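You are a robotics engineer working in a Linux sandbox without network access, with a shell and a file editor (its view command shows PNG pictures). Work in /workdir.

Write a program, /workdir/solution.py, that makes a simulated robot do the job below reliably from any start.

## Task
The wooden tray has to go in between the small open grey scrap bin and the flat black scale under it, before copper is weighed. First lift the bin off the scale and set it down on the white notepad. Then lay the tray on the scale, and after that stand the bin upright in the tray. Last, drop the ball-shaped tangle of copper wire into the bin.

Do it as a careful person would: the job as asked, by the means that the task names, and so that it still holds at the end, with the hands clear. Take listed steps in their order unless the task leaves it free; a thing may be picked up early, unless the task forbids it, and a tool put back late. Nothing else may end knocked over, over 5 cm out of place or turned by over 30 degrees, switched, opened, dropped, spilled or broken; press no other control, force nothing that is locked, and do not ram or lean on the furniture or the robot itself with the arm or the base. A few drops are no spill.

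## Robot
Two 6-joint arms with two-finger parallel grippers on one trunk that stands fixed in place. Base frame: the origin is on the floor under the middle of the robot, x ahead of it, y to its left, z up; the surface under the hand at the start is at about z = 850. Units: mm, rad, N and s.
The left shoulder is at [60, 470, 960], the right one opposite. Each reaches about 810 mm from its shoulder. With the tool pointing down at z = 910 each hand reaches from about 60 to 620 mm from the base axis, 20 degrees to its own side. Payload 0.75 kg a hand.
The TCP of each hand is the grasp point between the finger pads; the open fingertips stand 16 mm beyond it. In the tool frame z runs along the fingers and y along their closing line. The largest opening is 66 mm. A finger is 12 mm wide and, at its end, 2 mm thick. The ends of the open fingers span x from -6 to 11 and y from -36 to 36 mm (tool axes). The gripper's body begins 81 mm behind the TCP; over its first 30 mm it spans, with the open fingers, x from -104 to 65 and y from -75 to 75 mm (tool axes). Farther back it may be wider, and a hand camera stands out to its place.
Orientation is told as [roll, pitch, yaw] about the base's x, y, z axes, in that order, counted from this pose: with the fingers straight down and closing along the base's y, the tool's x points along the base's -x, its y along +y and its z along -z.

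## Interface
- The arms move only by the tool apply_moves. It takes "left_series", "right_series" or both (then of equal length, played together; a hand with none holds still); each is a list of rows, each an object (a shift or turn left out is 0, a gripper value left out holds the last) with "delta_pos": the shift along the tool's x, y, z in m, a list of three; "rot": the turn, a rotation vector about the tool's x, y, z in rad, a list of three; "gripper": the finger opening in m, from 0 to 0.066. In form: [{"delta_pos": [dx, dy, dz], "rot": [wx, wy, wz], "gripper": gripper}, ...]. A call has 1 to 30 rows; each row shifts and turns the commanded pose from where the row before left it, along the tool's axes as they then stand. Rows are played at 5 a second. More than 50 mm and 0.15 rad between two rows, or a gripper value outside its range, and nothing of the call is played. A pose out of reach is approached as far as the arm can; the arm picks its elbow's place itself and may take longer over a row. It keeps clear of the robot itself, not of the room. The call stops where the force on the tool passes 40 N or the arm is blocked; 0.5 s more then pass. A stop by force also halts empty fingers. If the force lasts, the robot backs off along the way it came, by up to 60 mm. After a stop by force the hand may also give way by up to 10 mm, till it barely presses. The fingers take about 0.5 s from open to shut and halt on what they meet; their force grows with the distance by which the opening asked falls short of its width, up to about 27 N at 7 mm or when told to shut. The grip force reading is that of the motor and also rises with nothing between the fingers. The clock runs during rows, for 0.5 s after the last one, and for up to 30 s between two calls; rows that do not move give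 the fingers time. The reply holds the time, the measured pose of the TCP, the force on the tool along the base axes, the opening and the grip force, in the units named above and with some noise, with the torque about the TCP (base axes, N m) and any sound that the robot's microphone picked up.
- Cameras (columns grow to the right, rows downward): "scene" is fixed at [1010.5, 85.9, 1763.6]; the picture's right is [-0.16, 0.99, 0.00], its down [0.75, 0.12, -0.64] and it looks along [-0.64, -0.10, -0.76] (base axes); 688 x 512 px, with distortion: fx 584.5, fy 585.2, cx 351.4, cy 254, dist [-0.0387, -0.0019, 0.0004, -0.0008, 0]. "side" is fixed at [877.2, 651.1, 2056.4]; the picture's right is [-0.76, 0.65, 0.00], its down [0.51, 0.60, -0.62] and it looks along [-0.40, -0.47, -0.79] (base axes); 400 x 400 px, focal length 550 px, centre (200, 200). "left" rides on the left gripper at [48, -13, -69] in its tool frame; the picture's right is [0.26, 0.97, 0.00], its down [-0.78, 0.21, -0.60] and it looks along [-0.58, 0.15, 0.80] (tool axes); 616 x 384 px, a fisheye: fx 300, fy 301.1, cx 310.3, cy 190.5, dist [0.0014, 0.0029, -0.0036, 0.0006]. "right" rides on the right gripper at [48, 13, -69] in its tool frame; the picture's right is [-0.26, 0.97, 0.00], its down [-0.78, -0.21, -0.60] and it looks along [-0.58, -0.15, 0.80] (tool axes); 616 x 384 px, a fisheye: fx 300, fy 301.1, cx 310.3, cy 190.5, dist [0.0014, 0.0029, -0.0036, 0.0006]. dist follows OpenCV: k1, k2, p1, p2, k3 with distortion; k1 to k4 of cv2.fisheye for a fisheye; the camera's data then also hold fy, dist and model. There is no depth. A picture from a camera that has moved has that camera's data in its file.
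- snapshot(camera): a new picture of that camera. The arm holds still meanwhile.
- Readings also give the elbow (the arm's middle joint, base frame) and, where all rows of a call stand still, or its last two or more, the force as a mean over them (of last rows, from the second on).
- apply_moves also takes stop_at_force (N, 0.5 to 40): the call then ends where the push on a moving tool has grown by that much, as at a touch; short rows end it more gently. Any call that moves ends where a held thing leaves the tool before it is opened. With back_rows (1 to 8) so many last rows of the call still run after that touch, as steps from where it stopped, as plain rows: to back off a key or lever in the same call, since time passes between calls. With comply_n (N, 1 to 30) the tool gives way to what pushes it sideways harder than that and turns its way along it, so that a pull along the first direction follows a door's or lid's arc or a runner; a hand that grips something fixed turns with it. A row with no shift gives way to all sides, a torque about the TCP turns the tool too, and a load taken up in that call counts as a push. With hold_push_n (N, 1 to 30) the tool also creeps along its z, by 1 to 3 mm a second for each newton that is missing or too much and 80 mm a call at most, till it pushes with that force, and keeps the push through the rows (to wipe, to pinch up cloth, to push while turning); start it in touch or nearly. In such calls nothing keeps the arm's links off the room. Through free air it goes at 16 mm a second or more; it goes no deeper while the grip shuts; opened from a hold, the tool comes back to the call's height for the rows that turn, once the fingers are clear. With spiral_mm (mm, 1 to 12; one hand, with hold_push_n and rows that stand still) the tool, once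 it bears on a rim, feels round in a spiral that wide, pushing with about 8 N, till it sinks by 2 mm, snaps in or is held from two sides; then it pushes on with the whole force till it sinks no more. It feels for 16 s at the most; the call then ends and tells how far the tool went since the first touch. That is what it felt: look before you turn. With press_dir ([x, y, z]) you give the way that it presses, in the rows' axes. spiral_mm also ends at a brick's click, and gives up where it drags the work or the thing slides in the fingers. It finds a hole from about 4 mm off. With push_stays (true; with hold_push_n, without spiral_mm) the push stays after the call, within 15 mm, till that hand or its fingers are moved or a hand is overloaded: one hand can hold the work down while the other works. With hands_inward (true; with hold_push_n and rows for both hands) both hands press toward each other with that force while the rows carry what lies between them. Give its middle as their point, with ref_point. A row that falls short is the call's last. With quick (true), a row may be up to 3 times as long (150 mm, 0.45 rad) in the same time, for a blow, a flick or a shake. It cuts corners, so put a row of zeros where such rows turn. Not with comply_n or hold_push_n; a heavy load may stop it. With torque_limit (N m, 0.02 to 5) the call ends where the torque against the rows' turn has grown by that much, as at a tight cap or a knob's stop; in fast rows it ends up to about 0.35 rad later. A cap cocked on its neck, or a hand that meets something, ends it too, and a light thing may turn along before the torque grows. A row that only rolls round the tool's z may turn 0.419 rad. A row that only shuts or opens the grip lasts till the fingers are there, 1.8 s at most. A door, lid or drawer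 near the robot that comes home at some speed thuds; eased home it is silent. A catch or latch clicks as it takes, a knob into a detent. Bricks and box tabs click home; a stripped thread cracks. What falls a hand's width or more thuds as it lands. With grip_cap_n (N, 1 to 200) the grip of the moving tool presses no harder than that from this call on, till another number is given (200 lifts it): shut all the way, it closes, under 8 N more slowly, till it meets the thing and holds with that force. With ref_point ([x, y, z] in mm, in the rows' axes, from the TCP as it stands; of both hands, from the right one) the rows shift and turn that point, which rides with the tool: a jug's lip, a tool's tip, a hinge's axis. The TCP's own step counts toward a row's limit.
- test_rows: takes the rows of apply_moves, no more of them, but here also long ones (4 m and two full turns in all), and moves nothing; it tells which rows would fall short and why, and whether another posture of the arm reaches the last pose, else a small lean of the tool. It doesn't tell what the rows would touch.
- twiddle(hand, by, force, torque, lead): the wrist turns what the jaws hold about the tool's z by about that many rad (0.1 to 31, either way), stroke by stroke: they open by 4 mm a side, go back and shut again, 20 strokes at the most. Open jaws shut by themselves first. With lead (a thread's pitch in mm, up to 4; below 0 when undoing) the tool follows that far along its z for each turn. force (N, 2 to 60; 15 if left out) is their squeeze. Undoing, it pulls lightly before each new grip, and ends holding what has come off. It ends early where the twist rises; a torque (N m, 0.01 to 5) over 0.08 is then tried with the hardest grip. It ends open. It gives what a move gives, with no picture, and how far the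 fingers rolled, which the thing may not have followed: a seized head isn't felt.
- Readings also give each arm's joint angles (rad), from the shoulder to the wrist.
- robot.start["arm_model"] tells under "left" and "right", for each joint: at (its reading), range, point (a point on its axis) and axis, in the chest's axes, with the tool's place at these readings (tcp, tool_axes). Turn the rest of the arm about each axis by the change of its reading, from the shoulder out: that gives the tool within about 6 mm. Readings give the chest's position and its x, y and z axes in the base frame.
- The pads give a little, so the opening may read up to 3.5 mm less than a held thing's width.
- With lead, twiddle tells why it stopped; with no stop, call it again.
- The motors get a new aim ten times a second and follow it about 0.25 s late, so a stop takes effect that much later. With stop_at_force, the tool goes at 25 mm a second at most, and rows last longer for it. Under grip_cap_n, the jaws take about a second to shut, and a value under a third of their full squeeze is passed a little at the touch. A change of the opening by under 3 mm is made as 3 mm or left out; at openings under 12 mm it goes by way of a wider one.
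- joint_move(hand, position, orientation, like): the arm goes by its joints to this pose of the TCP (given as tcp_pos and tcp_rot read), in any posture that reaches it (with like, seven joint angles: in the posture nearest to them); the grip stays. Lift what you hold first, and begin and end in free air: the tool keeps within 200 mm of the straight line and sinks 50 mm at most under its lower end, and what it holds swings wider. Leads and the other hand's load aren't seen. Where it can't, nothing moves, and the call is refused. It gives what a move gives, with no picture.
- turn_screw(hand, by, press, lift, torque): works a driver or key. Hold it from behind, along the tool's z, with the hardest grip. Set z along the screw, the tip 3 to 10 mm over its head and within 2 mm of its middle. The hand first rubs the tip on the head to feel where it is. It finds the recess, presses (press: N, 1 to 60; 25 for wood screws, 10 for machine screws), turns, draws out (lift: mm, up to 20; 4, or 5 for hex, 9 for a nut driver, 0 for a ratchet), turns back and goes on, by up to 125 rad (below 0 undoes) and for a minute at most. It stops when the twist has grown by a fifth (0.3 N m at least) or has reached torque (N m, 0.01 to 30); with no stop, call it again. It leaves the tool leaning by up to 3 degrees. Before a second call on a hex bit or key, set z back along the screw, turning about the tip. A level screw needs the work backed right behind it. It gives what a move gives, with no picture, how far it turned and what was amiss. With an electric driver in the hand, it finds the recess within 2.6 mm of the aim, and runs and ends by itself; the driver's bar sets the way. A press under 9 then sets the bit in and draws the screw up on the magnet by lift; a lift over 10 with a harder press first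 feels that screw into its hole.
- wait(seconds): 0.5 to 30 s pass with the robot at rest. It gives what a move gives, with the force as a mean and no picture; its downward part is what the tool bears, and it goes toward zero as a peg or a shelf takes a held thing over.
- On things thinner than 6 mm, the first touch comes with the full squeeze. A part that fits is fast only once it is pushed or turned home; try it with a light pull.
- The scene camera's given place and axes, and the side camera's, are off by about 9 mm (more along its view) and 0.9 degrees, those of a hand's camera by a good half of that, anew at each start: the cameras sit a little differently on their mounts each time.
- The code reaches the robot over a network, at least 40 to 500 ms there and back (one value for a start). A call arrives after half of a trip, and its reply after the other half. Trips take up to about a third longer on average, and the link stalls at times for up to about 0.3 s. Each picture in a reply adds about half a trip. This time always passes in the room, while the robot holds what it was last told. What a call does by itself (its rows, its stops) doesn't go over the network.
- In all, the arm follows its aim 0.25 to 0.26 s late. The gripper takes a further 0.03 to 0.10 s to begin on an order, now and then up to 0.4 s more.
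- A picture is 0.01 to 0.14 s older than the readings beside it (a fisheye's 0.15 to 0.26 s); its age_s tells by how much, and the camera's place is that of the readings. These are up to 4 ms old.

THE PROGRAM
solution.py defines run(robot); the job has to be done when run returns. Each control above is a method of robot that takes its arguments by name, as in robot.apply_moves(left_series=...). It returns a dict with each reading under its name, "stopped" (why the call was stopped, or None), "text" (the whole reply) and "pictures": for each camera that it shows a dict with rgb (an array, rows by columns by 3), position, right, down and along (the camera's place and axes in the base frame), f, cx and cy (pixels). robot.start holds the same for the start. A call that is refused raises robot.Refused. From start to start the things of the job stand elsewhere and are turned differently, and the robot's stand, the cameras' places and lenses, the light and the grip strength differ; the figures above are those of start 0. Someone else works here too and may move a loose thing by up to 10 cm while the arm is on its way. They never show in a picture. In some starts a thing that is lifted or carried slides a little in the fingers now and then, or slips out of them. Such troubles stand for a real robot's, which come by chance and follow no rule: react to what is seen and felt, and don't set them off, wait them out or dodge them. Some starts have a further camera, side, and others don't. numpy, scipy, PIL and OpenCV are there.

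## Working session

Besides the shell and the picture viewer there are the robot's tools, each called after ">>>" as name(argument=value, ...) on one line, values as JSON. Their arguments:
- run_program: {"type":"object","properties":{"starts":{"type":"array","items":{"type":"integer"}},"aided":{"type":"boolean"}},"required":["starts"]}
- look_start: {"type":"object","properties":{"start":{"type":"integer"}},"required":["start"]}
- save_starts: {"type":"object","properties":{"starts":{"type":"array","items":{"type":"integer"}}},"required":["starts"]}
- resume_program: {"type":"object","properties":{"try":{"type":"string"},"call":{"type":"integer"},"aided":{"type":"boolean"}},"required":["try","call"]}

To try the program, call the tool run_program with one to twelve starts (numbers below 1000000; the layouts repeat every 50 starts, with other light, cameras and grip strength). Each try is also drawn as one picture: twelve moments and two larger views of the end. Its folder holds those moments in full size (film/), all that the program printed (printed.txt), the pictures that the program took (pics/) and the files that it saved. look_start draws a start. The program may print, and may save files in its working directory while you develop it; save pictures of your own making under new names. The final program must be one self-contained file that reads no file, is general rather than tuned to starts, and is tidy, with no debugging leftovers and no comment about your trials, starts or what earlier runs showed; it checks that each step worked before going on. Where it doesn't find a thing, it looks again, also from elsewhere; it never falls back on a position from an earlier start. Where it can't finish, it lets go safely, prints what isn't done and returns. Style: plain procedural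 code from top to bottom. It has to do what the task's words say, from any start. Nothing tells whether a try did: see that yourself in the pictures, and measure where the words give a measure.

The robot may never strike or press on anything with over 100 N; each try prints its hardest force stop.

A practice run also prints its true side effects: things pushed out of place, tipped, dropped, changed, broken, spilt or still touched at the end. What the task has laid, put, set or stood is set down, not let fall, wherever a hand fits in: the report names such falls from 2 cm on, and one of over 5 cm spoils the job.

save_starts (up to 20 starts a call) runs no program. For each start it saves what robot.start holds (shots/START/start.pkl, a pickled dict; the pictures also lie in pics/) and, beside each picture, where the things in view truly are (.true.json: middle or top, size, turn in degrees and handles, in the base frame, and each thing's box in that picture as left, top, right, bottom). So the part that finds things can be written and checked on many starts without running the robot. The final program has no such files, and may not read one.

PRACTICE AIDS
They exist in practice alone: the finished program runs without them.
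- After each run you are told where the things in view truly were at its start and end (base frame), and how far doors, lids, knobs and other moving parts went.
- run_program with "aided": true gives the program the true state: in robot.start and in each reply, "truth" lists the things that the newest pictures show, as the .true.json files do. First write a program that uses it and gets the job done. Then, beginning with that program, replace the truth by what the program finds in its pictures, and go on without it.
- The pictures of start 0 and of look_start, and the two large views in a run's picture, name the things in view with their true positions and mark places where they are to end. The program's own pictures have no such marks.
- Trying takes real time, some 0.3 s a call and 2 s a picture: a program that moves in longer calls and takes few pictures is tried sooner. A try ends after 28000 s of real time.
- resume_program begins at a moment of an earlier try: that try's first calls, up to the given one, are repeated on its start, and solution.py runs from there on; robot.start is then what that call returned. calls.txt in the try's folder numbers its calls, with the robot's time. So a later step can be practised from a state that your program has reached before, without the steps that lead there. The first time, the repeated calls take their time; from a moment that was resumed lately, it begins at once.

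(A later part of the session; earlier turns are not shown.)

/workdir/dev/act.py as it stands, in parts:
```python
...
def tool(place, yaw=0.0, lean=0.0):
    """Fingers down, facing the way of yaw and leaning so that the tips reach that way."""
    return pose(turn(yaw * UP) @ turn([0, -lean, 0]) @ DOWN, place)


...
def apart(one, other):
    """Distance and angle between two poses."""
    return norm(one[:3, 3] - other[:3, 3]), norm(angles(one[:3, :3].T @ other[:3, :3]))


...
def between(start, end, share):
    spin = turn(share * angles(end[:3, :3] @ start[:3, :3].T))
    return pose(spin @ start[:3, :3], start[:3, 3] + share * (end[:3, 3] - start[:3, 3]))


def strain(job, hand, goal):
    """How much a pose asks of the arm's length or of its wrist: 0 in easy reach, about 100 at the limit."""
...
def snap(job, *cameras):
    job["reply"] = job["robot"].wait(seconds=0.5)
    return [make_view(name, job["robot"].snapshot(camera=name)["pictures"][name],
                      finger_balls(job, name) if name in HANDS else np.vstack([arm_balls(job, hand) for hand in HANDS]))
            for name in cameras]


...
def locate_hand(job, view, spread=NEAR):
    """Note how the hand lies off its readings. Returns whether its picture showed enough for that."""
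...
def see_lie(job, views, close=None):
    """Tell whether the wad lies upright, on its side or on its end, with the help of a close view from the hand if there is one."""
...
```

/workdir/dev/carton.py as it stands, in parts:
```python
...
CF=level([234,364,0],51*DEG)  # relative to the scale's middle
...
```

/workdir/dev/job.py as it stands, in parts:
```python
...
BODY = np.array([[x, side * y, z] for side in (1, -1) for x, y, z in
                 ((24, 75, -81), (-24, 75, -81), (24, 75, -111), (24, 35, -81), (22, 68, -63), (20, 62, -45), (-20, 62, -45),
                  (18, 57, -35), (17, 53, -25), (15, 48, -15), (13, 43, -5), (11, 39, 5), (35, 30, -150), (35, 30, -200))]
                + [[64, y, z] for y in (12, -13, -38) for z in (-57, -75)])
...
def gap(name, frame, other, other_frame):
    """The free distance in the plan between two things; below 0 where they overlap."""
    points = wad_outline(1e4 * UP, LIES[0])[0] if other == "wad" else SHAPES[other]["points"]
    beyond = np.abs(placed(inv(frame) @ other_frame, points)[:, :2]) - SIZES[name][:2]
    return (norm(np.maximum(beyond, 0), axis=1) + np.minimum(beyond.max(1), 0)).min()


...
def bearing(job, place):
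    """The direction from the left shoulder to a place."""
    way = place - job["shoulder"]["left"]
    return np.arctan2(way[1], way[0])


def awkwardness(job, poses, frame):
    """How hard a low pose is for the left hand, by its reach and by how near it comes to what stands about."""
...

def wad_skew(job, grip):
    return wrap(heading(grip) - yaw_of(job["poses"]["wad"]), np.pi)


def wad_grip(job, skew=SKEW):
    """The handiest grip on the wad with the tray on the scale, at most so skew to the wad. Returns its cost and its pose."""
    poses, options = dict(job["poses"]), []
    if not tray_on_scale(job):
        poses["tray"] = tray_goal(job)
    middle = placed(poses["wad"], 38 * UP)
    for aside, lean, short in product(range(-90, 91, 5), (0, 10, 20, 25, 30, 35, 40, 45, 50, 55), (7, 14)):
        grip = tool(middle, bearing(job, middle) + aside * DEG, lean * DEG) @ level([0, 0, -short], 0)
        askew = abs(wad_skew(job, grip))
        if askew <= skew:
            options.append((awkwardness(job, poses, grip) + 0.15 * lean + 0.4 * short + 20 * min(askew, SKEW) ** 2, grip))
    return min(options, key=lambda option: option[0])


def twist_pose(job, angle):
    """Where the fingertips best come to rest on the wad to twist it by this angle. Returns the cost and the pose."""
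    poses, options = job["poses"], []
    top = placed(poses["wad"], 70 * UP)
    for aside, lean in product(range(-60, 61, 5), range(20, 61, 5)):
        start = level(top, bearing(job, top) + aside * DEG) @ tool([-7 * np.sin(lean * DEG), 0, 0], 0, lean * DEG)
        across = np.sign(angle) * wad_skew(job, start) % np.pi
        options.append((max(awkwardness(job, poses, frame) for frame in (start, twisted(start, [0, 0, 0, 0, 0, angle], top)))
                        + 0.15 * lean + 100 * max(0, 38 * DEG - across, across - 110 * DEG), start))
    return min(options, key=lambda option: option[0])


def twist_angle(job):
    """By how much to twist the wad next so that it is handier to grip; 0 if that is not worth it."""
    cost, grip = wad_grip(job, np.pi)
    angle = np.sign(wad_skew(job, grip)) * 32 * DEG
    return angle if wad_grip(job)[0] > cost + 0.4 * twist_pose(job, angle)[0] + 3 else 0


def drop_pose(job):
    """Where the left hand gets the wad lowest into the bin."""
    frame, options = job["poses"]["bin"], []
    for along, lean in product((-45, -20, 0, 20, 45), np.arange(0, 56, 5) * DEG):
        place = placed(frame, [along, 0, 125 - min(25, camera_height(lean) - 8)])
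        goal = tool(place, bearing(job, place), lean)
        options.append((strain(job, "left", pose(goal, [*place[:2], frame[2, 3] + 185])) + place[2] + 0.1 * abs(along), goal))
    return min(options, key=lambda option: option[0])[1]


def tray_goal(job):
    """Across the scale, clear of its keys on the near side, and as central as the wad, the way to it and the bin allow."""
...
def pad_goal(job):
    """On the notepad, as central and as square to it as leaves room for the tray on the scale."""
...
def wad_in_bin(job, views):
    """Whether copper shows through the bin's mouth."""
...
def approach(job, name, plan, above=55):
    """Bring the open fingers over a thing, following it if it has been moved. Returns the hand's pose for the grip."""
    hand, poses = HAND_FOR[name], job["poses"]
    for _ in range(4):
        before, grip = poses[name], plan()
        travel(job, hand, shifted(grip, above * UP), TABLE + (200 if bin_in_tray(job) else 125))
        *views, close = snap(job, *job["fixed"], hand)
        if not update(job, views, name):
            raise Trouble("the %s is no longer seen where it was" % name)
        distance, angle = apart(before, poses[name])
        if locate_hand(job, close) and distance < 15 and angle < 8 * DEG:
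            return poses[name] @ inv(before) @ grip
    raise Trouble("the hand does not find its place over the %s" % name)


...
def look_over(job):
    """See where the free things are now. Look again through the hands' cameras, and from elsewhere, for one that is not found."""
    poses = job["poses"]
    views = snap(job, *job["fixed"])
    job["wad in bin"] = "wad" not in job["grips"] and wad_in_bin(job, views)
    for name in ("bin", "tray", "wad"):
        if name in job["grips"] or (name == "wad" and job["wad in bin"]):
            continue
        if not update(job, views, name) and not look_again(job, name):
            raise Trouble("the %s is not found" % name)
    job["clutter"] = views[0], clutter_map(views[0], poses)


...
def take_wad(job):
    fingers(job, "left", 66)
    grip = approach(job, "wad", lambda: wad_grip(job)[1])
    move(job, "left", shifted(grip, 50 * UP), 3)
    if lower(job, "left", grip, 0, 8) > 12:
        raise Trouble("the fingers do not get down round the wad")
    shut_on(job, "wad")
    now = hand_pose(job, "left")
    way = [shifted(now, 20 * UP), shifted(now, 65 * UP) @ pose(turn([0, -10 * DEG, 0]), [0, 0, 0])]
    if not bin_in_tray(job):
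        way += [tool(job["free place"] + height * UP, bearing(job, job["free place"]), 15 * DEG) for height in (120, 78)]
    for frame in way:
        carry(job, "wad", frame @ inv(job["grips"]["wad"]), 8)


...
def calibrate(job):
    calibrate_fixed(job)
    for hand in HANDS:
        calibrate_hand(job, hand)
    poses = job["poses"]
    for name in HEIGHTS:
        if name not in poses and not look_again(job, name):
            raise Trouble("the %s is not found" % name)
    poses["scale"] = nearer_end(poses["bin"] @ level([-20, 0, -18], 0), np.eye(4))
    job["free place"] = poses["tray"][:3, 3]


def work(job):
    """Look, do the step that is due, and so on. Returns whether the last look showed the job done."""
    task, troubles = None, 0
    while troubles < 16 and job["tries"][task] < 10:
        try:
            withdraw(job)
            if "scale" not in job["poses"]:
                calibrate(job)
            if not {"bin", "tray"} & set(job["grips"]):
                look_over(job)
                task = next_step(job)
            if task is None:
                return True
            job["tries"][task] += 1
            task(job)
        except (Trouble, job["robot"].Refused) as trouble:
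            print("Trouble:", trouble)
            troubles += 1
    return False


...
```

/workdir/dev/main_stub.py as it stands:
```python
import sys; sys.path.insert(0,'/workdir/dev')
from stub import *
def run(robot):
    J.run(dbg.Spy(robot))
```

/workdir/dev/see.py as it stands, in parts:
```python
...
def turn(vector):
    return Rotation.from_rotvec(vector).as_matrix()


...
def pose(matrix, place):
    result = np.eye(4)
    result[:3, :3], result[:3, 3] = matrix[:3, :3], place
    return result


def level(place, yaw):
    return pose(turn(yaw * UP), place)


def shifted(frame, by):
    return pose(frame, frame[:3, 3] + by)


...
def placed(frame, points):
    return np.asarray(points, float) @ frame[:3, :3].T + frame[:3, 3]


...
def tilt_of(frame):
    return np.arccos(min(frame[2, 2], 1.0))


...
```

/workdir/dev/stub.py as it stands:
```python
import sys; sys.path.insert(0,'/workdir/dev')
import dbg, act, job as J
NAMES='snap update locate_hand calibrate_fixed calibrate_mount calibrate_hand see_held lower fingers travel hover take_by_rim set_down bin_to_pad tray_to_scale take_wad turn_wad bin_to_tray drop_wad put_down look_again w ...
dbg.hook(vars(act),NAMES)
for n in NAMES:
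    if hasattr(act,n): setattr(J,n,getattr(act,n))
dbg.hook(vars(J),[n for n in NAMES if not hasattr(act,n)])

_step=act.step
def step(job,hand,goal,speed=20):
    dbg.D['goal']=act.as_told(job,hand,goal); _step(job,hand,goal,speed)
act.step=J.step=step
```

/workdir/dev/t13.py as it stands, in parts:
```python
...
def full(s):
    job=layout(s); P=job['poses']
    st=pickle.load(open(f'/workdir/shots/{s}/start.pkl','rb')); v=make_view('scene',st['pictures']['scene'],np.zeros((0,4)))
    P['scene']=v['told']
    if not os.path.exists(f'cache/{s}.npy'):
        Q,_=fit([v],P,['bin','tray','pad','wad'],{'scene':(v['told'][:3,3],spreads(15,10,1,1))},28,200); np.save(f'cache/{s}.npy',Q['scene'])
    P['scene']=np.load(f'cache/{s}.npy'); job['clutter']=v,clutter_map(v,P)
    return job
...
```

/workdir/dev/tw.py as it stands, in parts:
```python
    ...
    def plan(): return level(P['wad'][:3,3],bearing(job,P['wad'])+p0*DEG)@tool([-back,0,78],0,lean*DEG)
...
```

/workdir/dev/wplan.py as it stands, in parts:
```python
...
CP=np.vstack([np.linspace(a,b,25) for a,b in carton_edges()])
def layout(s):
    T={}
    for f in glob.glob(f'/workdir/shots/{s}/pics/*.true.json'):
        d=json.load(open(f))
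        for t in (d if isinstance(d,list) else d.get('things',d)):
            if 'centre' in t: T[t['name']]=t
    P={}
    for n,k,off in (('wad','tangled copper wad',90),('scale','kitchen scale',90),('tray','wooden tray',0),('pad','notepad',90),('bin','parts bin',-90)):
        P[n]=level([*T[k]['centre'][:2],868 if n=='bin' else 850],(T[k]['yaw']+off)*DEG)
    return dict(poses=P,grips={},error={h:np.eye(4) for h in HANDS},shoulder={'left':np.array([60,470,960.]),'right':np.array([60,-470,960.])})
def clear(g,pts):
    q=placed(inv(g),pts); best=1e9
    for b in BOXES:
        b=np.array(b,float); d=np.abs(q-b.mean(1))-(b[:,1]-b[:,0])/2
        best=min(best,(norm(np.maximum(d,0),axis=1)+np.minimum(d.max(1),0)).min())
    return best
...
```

>>> resume_program(try="025_start13", call=209, aided=true)

```text
start 13: the program crashed; ended at 335 s after 51 calls; force stops 1, the hardest at 43 N; side effects: wooden tray is still touched; wooden tray does not stay where it was left; picture: runs/031_start13/film.png
truly, at the start (base frame, mm): parts bin middle [460.0, -10.0, 931.0], turned 90.0 degrees; notepad middle [381.0, -249.0, 854.0], turned -172.0 degrees; wooden tray middle [400.0, 323.0, 865.0], turned 98.0 degrees; kitchen scale pan top [458.0, -10.0, 868.0], turned -90.0 degrees; wooden tray top [400.0, 323.0, 858.0], turned 98.0 degrees; tangled copper wad middle [628.0, 108.0, 886.0], turned 5.0 degrees; parts bin top [460.0, -10.0, 873.0], turned 90.0 degrees; kitchen scale middle [440.0, -10.0, 859.0], turned -90.0 degrees; steel rule middle [624.0, -514.0, 851.0], turned 122.0 degrees
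truly, at the end (base frame, mm): parts bin middle [382.0, -249.0, 920.0], turned 71.0 degrees; notepad middle [381.0, -249.0, 854.0], turned -172.0 degrees; wooden tray middle [476.0, 2.0, 932.0], turned 80.0 degrees; kitchen scale pan top [450.0, -3.0, 868.0], turned -98.0 degrees; wooden tray top [475.0, -2.0, 926.0], turned 80.0 degrees; tangled copper wad middle [542.0, 168.0, 880.0], turned 132.0 degrees; parts bin top [382.0, -249.0, 862.0], turned 71.0 degrees; kitchen scale middle [432.0, 0.0, 859.0], turned -98.0 degrees; copper wire hank middle [622.0, 290.0, 858.0], turned 42.0 degrees; spliced lead middle [600.0, -70.0, 853.0], turned 102.0 degrees; kitchen scale tare button middle [340.0, -42.0, 869.0], slid to -0.0 (shut 0.0, open 2.0); copper wire hank middle [673.0, 334.0, 858.0], turned 51.0 degrees; green scrap carton middle [674.0, 354.0, 915.0], turned 51.0 degrees; small red pliers middle [780.0, 297.0, 855.0], turned -124.0 degrees; copper wire hank middle [701.0, 397.0, 858.0], turned 60.0 degrees; small red pliers handle middle [797.0, 294.0, 855.0], turned to 0.0 degrees (shut 0.0, open 32.0)
truly, parts that move: kitchen scale tare button slides from 0 (shut) to 2 (open) mm: -0 at the start, -0 to -0 on the way, -0 at the end; small red pliers handle turns from 0 (shut) to 32 (open) degrees: 0 at the start, 0 to 0 on the way, 0 at the end
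lower 1.2023413910312684
[536.0, 151.0, 880.0] -41.0 90 [533. 148. 930.] -1
[529.0, 158.0, 880.0] 138.0 90 [420. 288. 918.] -11
[529.0, 158.0, 880.0] 138.0 90 [420. 287. 968.] -12
42.44291030719387
[529.0, 158.0, 880.0] 138.0 90 [481. 109. 914.] -3
Traceback (most recent call last):
  File "solution.py", line 22, in run
    move(job,'left',shifted(g,24*d),3,20,5); tr(job)
    ~~~~^^^^^^^^^^^^^^^^^^^^^^^^^^^^^^^^^^^
  File "/workdir/dev/act.py", line 155, in move
    step(job, hand, goal, speed)
    ~~~~^^^^^^^^^^^^^^^^^^^^^^^^
  File "/workdir/dev/stub.py", line 11, in step
    dbg.D['goal']=act.as_told(job,hand,goal); _step(job,hand,goal,speed)
                                              ~~~~~^^^^^^^^^^^^^^^^^^^^^
  File "/workdir/dev/act.py", line 140, in step
    play(job, hand, [now] + way)
    ~~~~^^^^^^^^^^^^^^^^^^^^^^^^
  File "/workdir/dev/act.py", line 110, in play
    send(job, hand, [{"delta_pos": (row[:3, 3] / 1000).tolist(), "rot": angles(row).tolist()} for row in rows])
    ~~~~^^^^^^^^^^^^^^^^^^^^^^^^^^^^^^^^^^^^^^^^^^^^^^^^^^^^^^^^^^^^^^^^^^^^^^^^^^^^^^^^^^^^^^^^^^^^^^^^^^^^^^^
  File "/workdir/dev/act.py", line 104, in send
    raise Trouble("the %s arm %s" % (hand, job["reply"]["stopped"]))
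act.Trouble: the left arm stopped in row 5 (left hand): the force on the tool passed its limit at 43 N (the readings are from after the stop); the commanded pose is now the measured one
```

```bash
cd /workdir/dev; python3 - <<'E'
s=open('job.py').read()
s=s.replace('''    middle = placed(poses["wad"], 38 * UP)
''','''    middle = wad_top(job) - 34 * UP
''')
s=s.replace('''    top = placed(poses["wad"], 70 * UP)
''','''    top = wad_top(job) - 2 * UP
''')
s=s.replace('''def wad_skew(job, grip):''','''def wad_top(job):
    return job["poses"]["wad"][:3, 3] + 2 * job["poses"]["lie"][:3, 3]


def wad_skew(job, grip):''')
s=s.replace('''def drop_pose(job):''','''def waiting_pose(job):
    """Where the left hand waits with the wad: low over the tray's former place, near the scale, with the wad about level."""
    poses, grip, options = job["poses"], job["grips"]["wad"], []
    for x, y, lean in product(range(-80, 81, 20), range(-50, 51, 25), range(0, 41, 5)):
        place = placed(job["free place"], [x, y, grip[2, 3] + 25])
        goal = tool(place, bearing(job, place), lean * DEG)
        wad = goal @ inv(grip)
        options.append((awkwardness(job, poses, goal) + 40 * tilt_of(wad) + max(0, 55 - gap("tray", poses["tray"], "wad", wad))
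                        + 0.15 * norm((goal - poses["tray"])[:2, 3]) - 0.1 * place[0], goal))
    return min(options, key=lambda option: option[0])[1]


def drop_pose(job):''')
s=s.replace('''        way += [tool(job["free place"] + height * UP, bearing(job, job["free place"]), 15 * DEG) for height in (120, 78)]
''','''        rest = waiting_pose(job)
        way += [shifted(rest, 40 * UP), rest]
''')
s=s.replace('''job["free place"] = poses["tray"][:3, 3]''','''job["free place"] = poses["tray"]''')
s=s.replace('''        *views, close = snap(job, *job["fixed"], hand)
        if not update''','''        *views, close = snap(job, *job["fixed"], hand)
        if name == "wad" and job["tumbled"]:
            see_lie(job, views, close)
        if not update''')
s=s.replace('''        distance, angle = apart(before, poses[name])
        if locate_hand(job, close) and distance < 15 and angle < 8 * DEG:''','''        distance, angle = apart(before, poses[name])
        if locate_hand(job, close) and distance < 15 and angle < 8 * DEG and poses["lie"] is lie:''')
s=s.replace("before, grip = poses[name], plan()",'before, lie, grip = poses[name], poses["lie"], plan()')
s=s.replace('''    job["wad in bin"] = "wad" not in job["grips"] and wad_in_bin(job, views)
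''','''    job["wad in bin"] = "wad" not in job["grips"] and wad_in_bin(job, views)
    job["tumbled"] = job["tries"][take_wad] > 0 and "wad" not in job["grips"] and not job["wad in bin"]
    if job["tumbled"]:
        see_lie(job, views)
''')
s=s.replace('''    task, troubles = None, 0
    while troubles < 16 and job["tries"][task] < 10:''','''    task, troubles = None, Counter()
    while sum(troubles.values()) < 16 and max(troubles.values(), default=0) < 6 and job["tries"][task] < 10:''')
s=s.replace("troubles += 1","troubles[str(trouble)] += 1")
open('job.py','w').write(s)
s=open('wplan.py').read()
s=s.replace("    return dict(poses=P,","    P['lie']=LIES[0]\n    return dict(poses=P,")
open('wplan.py','w').write(s)
E
cat > t24.py <<'E'
from t13 import *
for s in range(40):
    job=full(s); P=job['poses']; CPw=placed(P['scale']@CF,CP); job['free place']=P['tray']; P['bin']=pad_goal(job); n=0
    for k in range(3):
        a=twist_angle(job)
        if not a: break
        P['wad']=P['wad']@level([0,0,0],a); n+=1
    P['tray']=tray_goal(job); tp=placed(P['tray'],SHAPES['tray']['points']); g=wad_grip(job)[1]; job['grips']['wad']=G=inv(P['wad'])@g
    r=waiting_pose(job); w=r@inv(G); top=shifted(g,65*UP)@pose(turn([0,-10*DEG,0]),[0,0,0]); way=[between(top,shifted(r,40*UP),x) for x in np.linspace(0,1,12)]
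    wc=min((norm(CPw-placed(f@inv(G),36*UP),axis=1)).min() for f in way+[r]); d=drop_pose(dict(job,poses=dict(P,bin=shifted(P['tray'],8*UP))))
    print('%2d tw%d L%.0f c%.0f t%.0f | wait %s L%.0f tilt%.0f z%.0f st%.0f gap%.0f carton %.0f | way carton %.0f wad %.0f st%.0f | drop L%.0f'%(s,n,np.degrees(np.arccos(-g[2,2])),clear(g,CPw),clear(g,tp),r[:2,3].round(),np.degrees(np.arccos(-r[2,2])),tilt_of(w)/DEG,w[2,3]-850,strain(job,'left',r),gap('tray',P['tray'],'wad',w),clear(r,CPw),min(clear(f,CPw) for f in way),wc,max(strain(job,'left',f) for f in way),np.degrees(np.arccos(-d[2,2]))))
E
python3 t24.py
```

```text
 0 tw2 L50 c26 t5 | wait [440. 207.] L40 tilt10 z25 st0 gap59 carton 90 | way carton 31 wad 98 st3 | drop L40
 1 tw2 L45 c25 t8 | wait [445. 179.] L40 tilt5 z25 st0 gap67 carton 76 | way carton 38 wad 86 st5 | drop L50
 2 tw0 L35 c41 t11 | wait [429. 255.] L35 tilt0 z25 st0 gap55 carton 103 | way carton 62 wad 78 st0 | drop L30
 3 tw0 L35 c40 t26 | wait [446. 200.] L35 tilt0 z25 st0 gap70 carton 89 | way carton 56 wad 106 st0 | drop L45
 4 tw2 L50 c17 t5 | wait [465. 237.] L40 tilt10 z24 st0 gap71 carton 62 | way carton 29 wad 70 st2 | drop L40
 5 tw0 L25 c36 t34 | wait [421. 251.] L25 tilt0 z25 st0 gap70 carton 108 | way carton 58 wad 100 st0 | drop L35
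 6 tw0 L50 c25 t8 | wait [461. 218.] L40 tilt10 z24 st0 gap64 carton 70 | way carton 37 wad 79 st4 | drop L40
 7 tw1 L35 c47 t28 | wait [412. 156.] L35 tilt0 z25 st0 gap69 carton 109 | way carton 60 wad 118 st0 | drop L55
 8 tw1 L40 c28 t19 | wait [437. 351.] L40 tilt0 z25 st0 gap155 carton 115 | way carton 35 wad 72 st0 | drop L35
 9 tw1 L40 c62 t3 | wait [437. 226.] L40 tilt0 z25 st0 gap55 carton 89 | way carton 68 wad 127 st15 | drop L40
10 tw0 L35 c67 t10 | wait [409. 282.] L30 tilt5 z24 st0 gap93 carton 113 | way carton 85 wad 101 st0 | drop L35
11 tw0 L40 c46 t16 | wait [460. 175.] L40 tilt0 z25 st0 gap73 carton 65 | way carton 59 wad 92 st4 | drop L55
12 tw0 L35 c53 t11 | wait [460. 240.] L35 tilt0 z25 st0 gap54 carton 86 | way carton 72 wad 90 st0 | drop L35
13 tw1 L45 c32 t6 | wait [461. 251.] L40 tilt5 z24 st0 gap81 carton 67 | way carton 39 wad 92 st0 | drop L40
14 tw0 L40 c39 t4 | wait [391. 155.] L40 tilt0 z25 st0 gap54 carton 130 | way carton 56 wad 93 st18 | drop L50
15 tw2 L40 c36 t11 | wait [450. 274.] L40 tilt0 z25 st0 gap77 carton 82 | way carton 50 wad 95 st0 | drop L35
16 tw2 L45 c29 t10 | wait [484. 328.] L40 tilt5 z25 st0 gap139 carton 110 | way carton 35 wad 86 st11 | drop L45
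17 tw1 L50 c19 t10 | wait [401. 227.] L40 tilt10 z24 st0 gap58 carton 121 | way carton 32 wad 130 st15 | drop L40
18 tw0 L40 c42 t17 | wait [491. 334.] L0 tilt40 z31 st0 gap158 carton 48 | way carton 49 wad 84 st4 | drop L45
19 tw0 L40 c42 t17 | wait [471. 219.] L40 tilt0 z25 st0 gap34 carton 129 | way carton 58 wad 101 st4 | drop L45
20 tw2 L40 c45 t3 | wait [417. 234.] L40 tilt0 z25 st0 gap67 carton 107 | way carton 63 wad 95 st11 | drop L40
21 tw0 L35 c27 t12 | wait [475. 280.] L35 tilt0 z25 st0 gap74 carton 57 | way carton 47 wad 72 st0 | drop L30
22 tw0 L50 c23 t5 | wait [475. 230.] L40 tilt10 z25 st0 gap70 carton 54 | way carton 35 wad 62 st0 | drop L40
23 tw0 L35 c48 t10 | wait [434. 266.] L35 tilt0 z25 st0 gap72 carton 96 | way carton 68 wad 85 st0 | drop L35
24 tw0 L35 c59 t11 | wait [454. 244.] L35 tilt0 z25 st0 gap54 carton 88 | way carton 77 wad 97 st0 | drop L35
25 tw2 L30 c21 t19 | wait [406. 278.] L30 tilt0 z25 st0 gap59 carton 116 | way carton 44 wad 77 st11 | drop L30
26 tw2 L55 c36 t4 | wait [498. 259.] L35 tilt20 z24 st0 gap56 carton 88 | way carton 42 wad 103 st17 | drop L40
27 tw0 L45 c37 t9 | wait [501. 356.] L40 tilt5 z25 st0 gap163 carton 104 | way carton 38 wad 62 st0 | drop L45
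28 tw0 L40 c41 t18 | wait [451. 208.] L40 tilt0 z25 st0 gap72 carton 82 | way carton 57 wad 100 st0 | drop L45
29 tw1 L40 c29 t20 | wait [418. 270.] L40 tilt0 z25 st0 gap72 carton 112 | way carton 41 wad 114 st0 | drop L35
30 tw2 L50 c41 t2 | wait [408. 214.] L40 tilt10 z25 st0 gap69 carton 116 | way carton 44 wad 127 st2 | drop L45
31 tw1 L25 c2 t40 | wait [413. 212.] L25 tilt0 z25 st0 gap59 carton 106 | way carton 26 wad 95 st11 | drop L40
32 tw2 L55 c38 t4 | wait [496. 266.] L40 tilt15 z24 st0 gap81 carton 90 | way carton 48 wad 91 st14 | drop L45
33 tw0 L40 c40 t12 | wait [441. 217.] L40 tilt0 z25 st0 gap64 carton 88 | way carton 56 wad 91 st0 | drop L40
34 tw2 L50 c40 t4 | wait [427. 213.] L40 tilt10 z24 st0 gap67 carton 100 | way carton 43 wad 117 st2 | drop L45
35 tw0 L45 c34 t8 | wait [397. 154.] L40 tilt5 z25 st0 gap57 carton 124 | way carton 47 wad 91 st6 | drop L50
36 tw0 L30 c51 t19 | wait [475. 205.] L30 tilt0 z25 st0 gap51 carton 62 | way carton 69 wad 94 st8 | drop L40
37 tw2 L55 c38 t5 | wait [506. 161.] L40 tilt15 z24 st0 gap58 carton 76 | way carton 46 wad 94 st12 | drop L55
38 tw1 L50 c25 t6 | wait [430. 219.] L40 tilt10 z24 st0 gap52 carton 96 | way carton 37 wad 81 st4 | drop L40
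39 tw2 L40 c19 t19 | wait [442. 279.] L40 tilt0 z25 st0 gap72 carton 90 | way carton 33 wad 83 st0 | drop L30
```

```bash
cd /workdir/dev; python3 - <<'E'
s=open('job.py').read()
s=s.replace('''    poses, grip, options = job["poses"], job["grips"]["wad"], []
    for x, y, lean in product(range(-80, 81, 20), range(-50, 51, 25), range(0, 41, 5)):''','''    poses, grip, options = dict(job["poses"], bin=shifted(job["poses"]["tray"], 8 * UP)), job["grips"]["wad"], []
    for x, y, lean in product(range(-80, 81, 20), range(-50, 51, 25), range(0, 36, 5)):''')
s=s.replace('''max(0, 55 - gap("tray", poses["tray"], "wad", wad))''','''2 * max(0, 55 - gap("tray", poses["tray"], "wad", wad))''')
open('job.py','w').write(s)
s=open('t24.py').read()
s=s.replace("for s in range(40):","""def stoop(job,goal):
    wrist=goal[:3,3]-200*goal[:3,2]-job['shoulder']['left']; length,out=norm(wrist),norm(wrist[:2])
    rise=np.arctan2(wrist[2],out)-np.arccos(np.clip((length**2-3636)/(600*length),-1,1))
    return (rise-np.arctan2(goal[2,2],goal[:2,2]@wrist[:2]/out))/DEG
for s in range(40):""")
s=s[:s.index("    print('%2d")]+"""    B=placed(inv(shifted(P['tray'],8*UP)),placed(r,BODY))
    print('%2d %s L%.0f t%.0f g%.0f b%.0f c%.0f so%.0f/%.0f/%.0f'%(s,r[:2,3].round(),np.degrees(np.arccos(-r[2,2])),tilt_of(w)/DEG,gap('tray',P['tray'],'wad',w),(np.abs(B)-SIZES['bin']).max(1).min(),clear(r,CPw),stoop(job,g),min(stoop(job,f) for f in way),stoop(job,r)),end=' | ' if s%2==0 else '\\n')
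"""
open('t24.py','w').write(s)
E
python3 t24.py
```

```text
 0 [440. 207.] L35 t15 g60 b68 c88 so19/10/21 |  1 [445. 179.] L35 t10 g67 b80 c74 so30/21/22
 2 [429. 255.] L35 t0 g55 b53 c103 so43/27/20 |  3 [446. 200.] L35 t0 g70 b72 c89 so35/28/23
 4 [465. 237.] L35 t15 g72 b76 c59 so18/10/22 |  5 [421. 251.] L25 t0 g70 b59 c108 so48/41/35
 6 [461. 218.] L35 t15 g65 b64 c68 so17/9/23 |  7 [412. 156.] L35 t0 g69 b85 c109 so35/27/22
 8 [437. 351.] L35 t5 g155 b145 c110 so30/21/19 |  9 [437. 226.] L35 t5 g56 b69 c86 so41/26/21
10 [409. 282.] L30 t5 g93 b95 c113 so45/32/27 | 11 [460. 175.] L35 t5 g74 b88 c63 so39/28/25
12 [460. 240.] L35 t0 g54 b53 c86 so42/29/22 | 13 [461. 251.] L35 t10 g81 b89 c64 so24/16/22
14 [391. 155.] L35 t5 g55 b69 c128 so46/27/22 | 15 [450. 274.] L35 t5 g77 b80 c79 so30/21/20
16 [484. 328.] L35 t10 g140 b127 c105 so32/20/20 | 17 [401. 227.] L35 t15 g59 b72 c118 so32/18/20
18 [491. 334.] L0 t40 g158 b120 c48 so36/27/72 | 19 [468. 239.] L15 t25 g59 b37 c113 so36/27/52
20 [417. 234.] L35 t5 g67 b81 c104 so42/25/20 | 21 [475. 280.] L35 t0 g74 b64 c57 so39/28/22
22 [475. 230.] L35 t15 g71 b69 c51 so19/11/22 | 23 [434. 266.] L35 t0 g72 b70 c96 so42/27/20
24 [454. 244.] L35 t0 g54 b57 c88 so42/28/22 | 25 [406. 278.] L30 t0 g59 b63 c116 so53/34/27
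26 [498. 259.] L35 t20 g56 b56 c88 so10/2/23 | 27 [501. 356.] L35 t10 g163 b147 c98 so28/19/21
28 [451. 208.] L35 t5 g72 b75 c81 so33/25/23 | 29 [418. 270.] L35 t5 g72 b79 c109 so32/22/20
30 [408. 214.] L35 t15 g70 b80 c114 so20/11/19 | 31 [413. 212.] L25 t0 g59 b62 c106 so58/42/35
32 [496. 266.] L35 t20 g82 b70 c87 so12/4/23 | 33 [441. 217.] L35 t5 g64 b76 c86 so34/25/22
34 [427. 213.] L35 t15 g68 b78 c98 so19/10/21 | 35 [397. 154.] L35 t10 g58 b68 c123 so32/21/21
36 [475. 230.] L30 t0 g77 b82 c50 so53/38/31 | 37 [506. 161.] L35 t20 g59 b71 c74 so13/5/28
38 [427. 239.] L35 t15 g74 b85 c94 so17/9/20 | 39 [442. 279.] L35 t5 g73 b73 c87 so29/21/20
```

```bash
cd /workdir; cp dev/main_stub.py solution.py
```

```text
(no output)
```

>>> run_program(starts=[26,27,28,29,30,33,34,35,36,38,39,68], aided=true)

```text
start 26: the program ran to its end; ended at 493 s after 335 calls; force stops 0; side effects: none; picture: runs/032_start26/film.png
truly, at the start (base frame, mm): parts bin middle [510.0, 40.0, 931.0], turned 90.0 degrees; notepad middle [377.0, -249.0, 854.0], turned -174.0 degrees; wooden tray middle [442.0, 313.0, 865.0], turned -84.0 degrees; kitchen scale pan top [508.0, 40.0, 868.0], turned -90.0 degrees; wooden tray top [442.0, 313.0, 858.0], turned -84.0 degrees; tangled copper wad middle [684.0, 158.0, 886.0], turned 170.0 degrees; parts bin top [510.0, 40.0, 873.0], turned 90.0 degrees; kitchen scale middle [490.0, 40.0, 859.0], turned -90.0 degrees
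truly, at the end (base frame, mm): parts bin middle [517.0, 29.0, 938.0], turned -180.0 degrees; notepad middle [377.0, -249.0, 854.0], turned -174.0 degrees; wooden tray middle [517.0, 33.0, 883.0], turned -90.0 degrees; tangled copper wad middle [547.0, 79.0, 916.0], turned -139.0 degrees; kitchen scale tare button middle [404.0, -15.0, 869.0], slid to -0.0 (shut 0.0, open 2.0); kitchen scale middle [490.0, 40.0, 859.0], turned -90.0 degrees
truly, parts that move: kitchen scale tare button slides from 0 (shut) to 2 (open) mm: -0 at the start, -0 to -0 on the way, -0 at the end; small red pliers handle turns from 0 (shut) to 32 (open) degrees: 0 at the start, 0 to 0 on the way, 0 at the end
The job is done.

start 27: the program ran to its end; ended at 435 s after 314 calls; force stops 0; side effects: none; picture: runs/032_start27/film.png
truly, at the start (base frame, mm): parts bin middle [510.0, 40.0, 931.0], turned 90.0 degrees; notepad middle [416.0, -252.0, 854.0], turned -29.0 degrees; wooden tray middle [425.0, 301.0, 865.0], turned -112.0 degrees; kitchen scale pan top [508.0, 40.0, 868.0], turned -90.0 degrees; wooden tray top [425.0, 301.0, 858.0], turned -112.0 degrees; tangled copper wad middle [673.0, 184.0, 886.0], turned -113.0 degrees; parts bin top [510.0, 40.0, 873.0], turned 90.0 degrees; kitchen scale middle [490.0, 40.0, 859.0], turned -90.0 degrees
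truly, at the end (base frame, mm): parts bin middle [518.0, 23.0, 938.0], turned 180.0 degrees; notepad middle [416.0, -252.0, 854.0], turned -29.0 degrees; wooden tray middle [521.0, 25.0, 883.0], turned -90.0 degrees; tangled copper wad middle [491.0, 35.0, 910.0], turned -93.0 degrees; kitchen scale tare button middle [404.0, -15.0, 869.0], slid to -0.0 (shut 0.0, open 2.0); kitchen scale middle [490.0, 40.0, 859.0], turned -90.0 degrees; varnish tin lid middle [650.0, -210.0, 857.0], turned 90.0 degrees
truly, parts that move: kitchen scale tare button slides from 0 (shut) to 2 (open) mm: 1.1 at the start, -0 to 1.4 on the way, -0 at the end; small red pliers handle turns from 0 (shut) to 32 (open) degrees: 0 at the start, 0 to 0 on the way, 0 at the end
Trouble: the left arm stopped in row 1 (left hand): the held thing left the tool; the commanded pose is now the measured one
The job is done.

start 28: the program ran to its end; ended at 348 s after 265 calls; force stops 0; side effects: none; picture: runs/032_start28/film.png
truly, at the start (base frame, mm): parts bin middle [460.0, -10.0, 931.0], turned 90.0 degrees; notepad middle [390.0, -341.0, 854.0], turned 29.0 degrees; wooden tray middle [397.0, 285.0, 865.0], turned 93.0 degrees; kitchen scale pan top [458.0, -10.0, 868.0], turned -90.0 degrees; wooden tray top [397.0, 285.0, 858.0], turned 93.0 degrees; tangled copper wad middle [620.0, 120.0, 886.0], turned 90.0 degrees; parts bin top [460.0, -10.0, 873.0], turned 90.0 degrees; kitchen scale middle [440.0, -10.0, 859.0], turned -90.0 degrees; steel rule middle [624.0, -514.0, 851.0], turned 122.0 degrees
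truly, at the end (base frame, mm): parts bin middle [469.0, -31.0, 938.0], turned -180.0 degrees; notepad middle [390.0, -341.0, 854.0], turned 29.0 degrees; wooden tray middle [469.0, -34.0, 883.0], turned 90.0 degrees; kitchen scale pan top [458.0, -10.0, 868.0], turned -90.0 degrees; wooden tray top [469.0, -34.0, 876.0], turned 90.0 degrees; tangled copper wad middle [484.0, 35.0, 910.0], turned -144.0 degrees; parts bin top [469.0, -31.0, 880.0], turned -180.0 degrees; kitchen scale tare button middle [354.0, -65.0, 869.0], slid to -0.0 (shut 0.0, open 2.0); varnish tin lid middle [600.0, -260.0, 857.0], turned 90.0 degrees; copper wire hank middle [622.0, 290.0, 858.0], turned 42.0 degrees; kitchen scale middle [440.0, -10.0, 859.0], turned -90.0 degrees; green scrap carton middle [674.0, 354.0, 915.0], turned 51.0 degrees
truly, parts that move: kitchen scale tare button slides from 0 (shut) to 2 (open) mm: -0 at the start, -0 to -0 on the way, -0 at the end; small red pliers handle turns from 0 (shut) to 32 (open) degrees: 0 at the start, 0 to 0 on the way, 0 at the end
The job is done.

start 29: the program ran to its end; ended at 393 s after 300 calls; force stops 0; side effects: none; picture: runs/032_start29/film.png
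truly, at the start (base frame, mm): parts bin middle [460.0, 40.0, 931.0], turned 90.0 degrees; notepad middle [383.0, -251.0, 854.0], turned -126.0 degrees; wooden tray middle [368.0, 270.0, 865.0], turned 90.0 degrees; kitchen scale pan top [458.0, 40.0, 868.0], turned -90.0 degrees; wooden tray top [368.0, 270.0, 858.0], turned 90.0 degrees; tangled copper wad middle [632.0, 146.0, 886.0], turned 5.0 degrees; parts bin top [460.0, 40.0, 873.0], turned 90.0 degrees; kitchen scale middle [440.0, 40.0, 859.0], turned -90.0 degrees; steel rule middle [624.0, -464.0, 851.0], turned 122.0 degrees
truly, at the end (base frame, mm): parts bin middle [463.0, 22.0, 938.0], turned -179.0 degrees; notepad middle [383.0, -251.0, 854.0], turned -126.0 degrees; wooden tray middle [467.0, 21.0, 883.0], turned 90.0 degrees; tangled copper wad middle [491.0, 71.0, 910.0], turned -98.0 degrees; kitchen scale middle [440.0, 40.0, 859.0], turned -90.0 degrees; kitchen scale tare button middle [354.0, -15.0, 869.0], slid to -0.0 (shut 0.0, open 2.0); varnish tin lid middle [600.0, -210.0, 857.0], turned 90.0 degrees; copper wire hank middle [622.0, 340.0, 858.0], turned 42.0 degrees
truly, parts that move: kitchen scale tare button slides from 0 (shut) to 2 (open) mm: -0 at the start, -0 to -0 on the way, -0 at the end; small red pliers handle turns from 0 (shut) to 32 (open) degrees: 0 at the start, 0 to 0 on the way, 0 at the end
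The job is done.

start 30: the program ran to its end; ended at 448 s after 320 calls; force stops 0; side effects: none; picture: runs/032_start30/film.png
truly, at the start (base frame, mm): parts bin middle [460.0, -10.0, 931.0], turned 90.0 degrees; notepad middle [400.0, -243.0, 854.0], turned 100.0 degrees; wooden tray middle [355.0, 250.0, 865.0], turned -86.0 degrees; kitchen scale pan top [458.0, -10.0, 868.0], turned -90.0 degrees; wooden tray top [355.0, 250.0, 858.0], turned -86.0 degrees; tangled copper wad middle [636.0, 78.0, 886.0], turned -13.0 degrees; parts bin top [460.0, -10.0, 873.0], turned 90.0 degrees; kitchen scale middle [440.0, -10.0, 859.0], turned -90.0 degrees
truly, at the end (base frame, mm): parts bin middle [470.0, -31.0, 938.0], turned 180.0 degrees; notepad middle [400.0, -243.0, 854.0], turned 100.0 degrees; wooden tray middle [471.0, -29.0, 883.0], turned -90.0 degrees; kitchen scale pan top [458.0, -10.0, 868.0], turned -90.0 degrees; tangled copper wad middle [461.0, 28.0, 910.0], turned 37.0 degrees; kitchen scale tare button middle [354.0, -65.0, 869.0], slid to -0.0 (shut 0.0, open 2.0); varnish tin lid middle [600.0, -260.0, 857.0], turned 90.0 degrees; copper wire hank middle [621.0, 290.0, 858.0], turned 42.0 degrees; kitchen scale middle [440.0, -10.0, 859.0], turned -90.0 degrees; green scrap carton middle [674.0, 354.0, 915.0], turned 51.0 degrees
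truly, parts that move: kitchen scale tare button slides from 0 (shut) to 2 (open) mm: -0 at the start, -0 to -0 on the way, -0 at the end; small red pliers handle turns from 0 (shut) to 32 (open) degrees: 0 at the start, 0 to 0 on the way, 0 at the end
The job is done.

start 33: the program ran to its end; ended at 366 s after 271 calls; force stops 0; side effects: none; picture: runs/032_start33/film.png
truly, at the start (base frame, mm): parts bin middle [460.0, -10.0, 931.0], turned 90.0 degrees; notepad middle [412.0, -315.0, 854.0], turned 14.0 degrees; wooden tray middle [390.0, 256.0, 865.0], turned -89.0 degrees; kitchen scale pan top [458.0, -10.0, 868.0], turned -90.0 degrees; wooden tray top [390.0, 256.0, 858.0], turned -89.0 degrees; tangled copper wad middle [619.0, 131.0, 886.0], turned -111.0 degrees; parts bin top [460.0, -10.0, 873.0], turned 90.0 degrees; kitchen scale middle [440.0, -10.0, 859.0], turned -90.0 degrees; steel rule middle [624.0, -514.0, 851.0], turned 122.0 degrees
truly, at the end (base frame, mm): parts bin middle [469.0, -26.0, 938.0], turned 179.0 degrees; notepad middle [412.0, -315.0, 854.0], turned 14.0 degrees; wooden tray middle [471.0, -26.0, 883.0], turned -90.0 degrees; tangled copper wad middle [488.0, 25.0, 916.0], turned -151.0 degrees; kitchen scale tare button middle [354.0, -65.0, 869.0], slid to -0.0 (shut 0.0, open 2.0); varnish tin lid middle [600.0, -260.0, 857.0], turned 90.0 degrees; copper wire hank middle [622.0, 290.0, 858.0], turned 42.0 degrees; kitchen scale middle [440.0, -10.0, 859.0], turned -90.0 degrees; green scrap carton middle [674.0, 354.0, 915.0], turned 51.0 degrees
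truly, parts that move: kitchen scale tare button slides from 0 (shut) to 2 (open) mm: -0 at the start, -0 to -0 on the way, -0 at the end; small red pliers handle turns from 0 (shut) to 32 (open) degrees: 0 at the start, 0 to 0 on the way, 0 at the end
The job is done.

start 34: the program ran to its end; ended at 405 s after 313 calls; force stops 0; side effects: none; picture: runs/032_start34/film.png
truly, at the start (base frame, mm): parts bin middle [460.0, -10.0, 931.0], turned 90.0 degrees; notepad middle [375.0, -345.0, 854.0], turned 80.0 degrees; wooden tray middle [378.0, 274.0, 865.0], turned 89.0 degrees; kitchen scale pan top [458.0, -10.0, 868.0], turned -90.0 degrees; wooden tray top [378.0, 274.0, 858.0], turned 88.0 degrees; tangled copper wad middle [640.0, 87.0, 886.0], turned -8.0 degrees; parts bin top [460.0, -10.0, 873.0], turned 90.0 degrees; kitchen scale middle [440.0, -10.0, 859.0], turned -90.0 degrees; steel rule middle [624.0, -514.0, 851.0], turned 122.0 degrees
truly, at the end (base frame, mm): parts bin middle [460.0, -27.0, 938.0], turned 180.0 degrees; notepad middle [375.0, -345.0, 854.0], turned 80.0 degrees; wooden tray middle [466.0, -25.0, 883.0], turned 89.0 degrees; wooden tray top [466.0, -25.0, 876.0], turned 89.0 degrees; tangled copper wad middle [439.0, -4.0, 910.0], turned 65.0 degrees; parts bin top [460.0, -27.0, 880.0], turned 180.0 degrees; kitchen scale tare button middle [354.0, -65.0, 869.0], slid to -0.0 (shut 0.0, open 2.0); varnish tin lid middle [600.0, -260.0, 857.0], turned 90.0 degrees; copper wire hank middle [622.0, 290.0, 858.0], turned 42.0 degrees; kitchen scale middle [440.0, -10.0, 859.0], turned -90.0 degrees
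truly, parts that move: kitchen scale tare button slides from 0 (shut) to 2 (open) mm: -0 at the start, -0 to -0 on the way, -0 at the end; small red pliers handle turns from 0 (shut) to 32 (open) degrees: 0 at the start, 0 to 0 on the way, 0 at the end
The job is done.

start 35: the program ran to its end; ended at 431 s after 266 calls; force stops 0; side effects: none; picture: runs/032_start35/film.png
truly, at the start (base frame, mm): parts bin middle [460.0, -60.0, 931.0], turned 90.0 degrees; notepad middle [358.0, -326.0, 854.0], turned -168.0 degrees; wooden tray middle [344.0, 211.0, 865.0], turned -87.0 degrees; kitchen scale pan top [458.0, -60.0, 868.0], turned -90.0 degrees; wooden tray top [344.0, 211.0, 858.0], turned -87.0 degrees; tangled copper wad middle [624.0, 79.0, 886.0], turned -80.0 degrees; parts bin top [460.0, -60.0, 873.0], turned 90.0 degrees; kitchen scale middle [440.0, -60.0, 859.0], turned -90.0 degrees
truly, at the end (base frame, mm): parts bin middle [466.0, -74.0, 938.0], turned 179.0 degrees; notepad middle [358.0, -326.0, 854.0], turned -168.0 degrees; wooden tray middle [466.0, -71.0, 883.0], turned -90.0 degrees; tangled copper wad middle [449.0, -97.0, 910.0], turned -2.0 degrees; kitchen scale tare button middle [354.0, -115.0, 869.0], slid to -0.0 (shut 0.0, open 2.0); kitchen scale middle [440.0, -60.0, 859.0], turned -90.0 degrees; varnish tin lid middle [600.0, -310.0, 857.0], turned 90.0 degrees; copper wire hank middle [622.0, 240.0, 858.0], turned 42.0 degrees; green scrap carton middle [674.0, 304.0, 915.0], turned 51.0 degrees
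truly, parts that move: kitchen scale tare button slides from 0 (shut) to 2 (open) mm: -0 at the start, -0 to -0 on the way, -0 at the end; small red pliers handle turns from 0 (shut) to 32 (open) degrees: 0 at the start, 0 to 0 on the way, 0 at the end
The job is done.

start 36: the program ran to its end; ended at 574 s after 341 calls; force stops 0; side effects: none; picture: runs/032_start36/film.png
truly, at the start (base frame, mm): parts bin middle [460.0, -10.0, 931.0], turned 90.0 degrees; notepad middle [362.0, -306.0, 854.0], turned -138.0 degrees; wooden tray middle [395.0, 230.0, 865.0], turned 180.0 degrees; kitchen scale pan top [458.0, -10.0, 868.0], turned -90.0 degrees; wooden tray top [395.0, 230.0, 858.0], turned 180.0 degrees; tangled copper wad middle [601.0, 135.0, 886.0], turned 72.0 degrees; parts bin top [460.0, -10.0, 873.0], turned 90.0 degrees; kitchen scale middle [440.0, -10.0, 859.0], turned -90.0 degrees
truly, at the end (base frame, mm): parts bin middle [471.0, -29.0, 938.0], turned 180.0 degrees; notepad middle [362.0, -306.0, 854.0], turned -138.0 degrees; wooden tray middle [470.0, -27.0, 883.0], turned 90.0 degrees; wooden tray top [470.0, -27.0, 876.0], turned 90.0 degrees; tangled copper wad middle [473.0, 21.0, 916.0], turned 23.0 degrees; parts bin top [471.0, -29.0, 880.0], turned 180.0 degrees; kitchen scale tare button middle [354.0, -65.0, 869.0], slid to -0.0 (shut 0.0, open 2.0); varnish tin lid middle [600.0, -260.0, 857.0], turned 90.0 degrees; copper wire hank middle [622.0, 290.0, 858.0], turned 42.0 degrees; green scrap carton middle [674.0, 354.0, 915.0], turned 51.0 degrees; kitchen scale middle [440.0, -10.0, 859.0], turned -90.0 degrees
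truly, parts that move: kitchen scale tare button slides from 0 (shut) to 2 (open) mm: -0 at the start, -0 to -0 on the way, -0 at the end; small red pliers handle turns from 0 (shut) to 32 (open) degrees: 0 at the start, 0 to 0 on the way, 0 at the end
Trouble: the left arm stopped in row 5 (left hand): the held thing left the tool; the commanded pose is now the measured one
Trouble: the bin slides in the fingers
The job is done.

start 38: the program ran to its end; ended at 423 s after 297 calls; force stops 0; side effects: none; picture: runs/032_start38/film.png
truly, at the start (base frame, mm): parts bin middle [460.0, -10.0, 931.0], turned 90.0 degrees; notepad middle [375.0, -270.0, 854.0], turned 107.0 degrees; wooden tray middle [375.0, 252.0, 865.0], turned 98.0 degrees; kitchen scale pan top [458.0, -10.0, 868.0], turned -90.0 degrees; wooden tray top [375.0, 252.0, 858.0], turned 97.0 degrees; tangled copper wad middle [639.0, 134.0, 886.0], turned 25.0 degrees; parts bin top [460.0, -10.0, 873.0], turned 90.0 degrees; kitchen scale middle [440.0, -10.0, 859.0], turned -90.0 degrees; steel rule middle [624.0, -514.0, 851.0], turned 122.0 degrees
truly, at the end (base frame, mm): parts bin middle [465.0, -8.0, 938.0], turned -179.0 degrees; notepad middle [375.0, -270.0, 854.0], turned 107.0 degrees; wooden tray middle [470.0, -10.0, 883.0], turned 90.0 degrees; kitchen scale pan top [458.0, -10.0, 868.0], turned -90.0 degrees; wooden tray top [470.0, -10.0, 876.0], turned 90.0 degrees; tangled copper wad middle [440.0, 64.0, 929.0], turned 40.0 degrees; parts bin top [465.0, -8.0, 880.0], turned -179.0 degrees; kitchen scale tare button middle [354.0, -65.0, 869.0], slid to -0.0 (shut 0.0, open 2.0); varnish tin lid middle [600.0, -260.0, 857.0], turned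 90.0 degrees; kitchen scale middle [440.0, -10.0, 859.0], turned -90.0 degrees; copper wire hank middle [622.0, 290.0, 858.0], turned 42.0 degrees; green scrap carton middle [674.0, 354.0, 915.0], turned 51.0 degrees
truly, parts that move: kitchen scale tare button slides from 0 (shut) to 2 (open) mm: -0 at the start, -0 to -0 on the way, -0 at the end; small red pliers handle turns from 0 (shut) to 32 (open) degrees: 0 at the start, 0 to 0 on the way, 0 at the end
The job is done.

start 39: the program ran to its end; ended at 472 s after 355 calls; force stops 0; side effects: none; picture: runs/032_start39/film.png
truly, at the start (base frame, mm): parts bin middle [460.0, 40.0, 931.0], turned 90.0 degrees; notepad middle [337.0, -252.0, 854.0], turned 10.0 degrees; wooden tray middle [360.0, 261.0, 865.0], turned -5.0 degrees; kitchen scale pan top [458.0, 40.0, 868.0], turned -90.0 degrees; wooden tray top [360.0, 261.0, 858.0], turned -5.0 degrees; tangled copper wad middle [640.0, 180.0, 886.0], turned 179.0 degrees; parts bin top [460.0, 40.0, 873.0], turned 90.0 degrees; kitchen scale middle [440.0, 40.0, 859.0], turned -90.0 degrees; steel rule middle [624.0, -464.0, 851.0], turned 122.0 degrees
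truly, at the end (base frame, mm): parts bin middle [470.0, 38.0, 938.0], turned -179.0 degrees; notepad middle [337.0, -252.0, 854.0], turned 10.0 degrees; wooden tray middle [471.0, 40.0, 883.0], turned -90.0 degrees; tangled copper wad middle [478.0, 78.0, 916.0], turned -128.0 degrees; kitchen scale tare button middle [354.0, -15.0, 869.0], slid to -0.0 (shut 0.0, open 2.0); kitchen scale middle [440.0, 40.0, 859.0], turned -90.0 degrees; varnish tin lid middle [600.0, -210.0, 857.0], turned 90.0 degrees; copper wire hank middle [622.0, 340.0, 858.0], turned 42.0 degrees; green scrap carton middle [674.0, 404.0, 915.0], turned 51.0 degrees
truly, parts that move: kitchen scale tare button slides from 0 (shut) to 2 (open) mm: -0 at the start, -0 to -0 on the way, -0 at the end; varnish brush bristles turns from -40 (shut) to 40 (open) degrees: 0.1 at the start, 0.1 to 0.1 on the way, 0.1 at the end; small red pliers handle turns from 0 (shut) to 32 (open) degrees: 0 at the start, 0 to 0 on the way, 0 at the end
Trouble: the bin slides in the fingers
The job is done.

start 68: the program ran to its end; ended at 358 s after 262 calls; force stops 0; side effects: none; picture: runs/032_start68/film.png
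truly, at the start (base frame, mm): parts bin middle [510.0, 40.0, 931.0], turned 90.0 degrees; notepad middle [452.0, -251.0, 854.0], turned 163.0 degrees; wooden tray middle [421.0, 397.0, 865.0], turned -74.0 degrees; kitchen scale pan top [508.0, 40.0, 868.0], turned -90.0 degrees; wooden tray top [421.0, 397.0, 858.0], turned -74.0 degrees; tangled copper wad middle [670.0, 170.0, 886.0], turned 90.0 degrees; parts bin top [510.0, 40.0, 873.0], turned 90.0 degrees; kitchen scale middle [490.0, 40.0, 859.0], turned -90.0 degrees
truly, at the end (base frame, mm): parts bin middle [518.0, 16.0, 938.0], turned -180.0 degrees; notepad middle [452.0, -251.0, 854.0], turned 163.0 degrees; wooden tray middle [519.0, 16.0, 883.0], turned -90.0 degrees; kitchen scale pan top [508.0, 40.0, 868.0], turned -90.0 degrees; wooden tray top [519.0, 16.0, 876.0], turned -90.0 degrees; tangled copper wad middle [500.0, 2.0, 910.0], turned 167.0 degrees; parts bin top [518.0, 16.0, 880.0], turned -180.0 degrees; kitchen scale tare button middle [404.0, -15.0, 869.0], slid to -0.0 (shut 0.0, open 2.0); kitchen scale middle [490.0, 40.0, 859.0], turned -90.0 degrees
truly, parts that move: kitchen scale tare button slides from 0 (shut) to 2 (open) mm: -0 at the start, -0 to -0 on the way, -0 at the end; small red pliers handle turns from 0 (shut) to 32 (open) degrees: 0 at the start, 0 to 0 on the way, 0 at the end
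The job is done.
```

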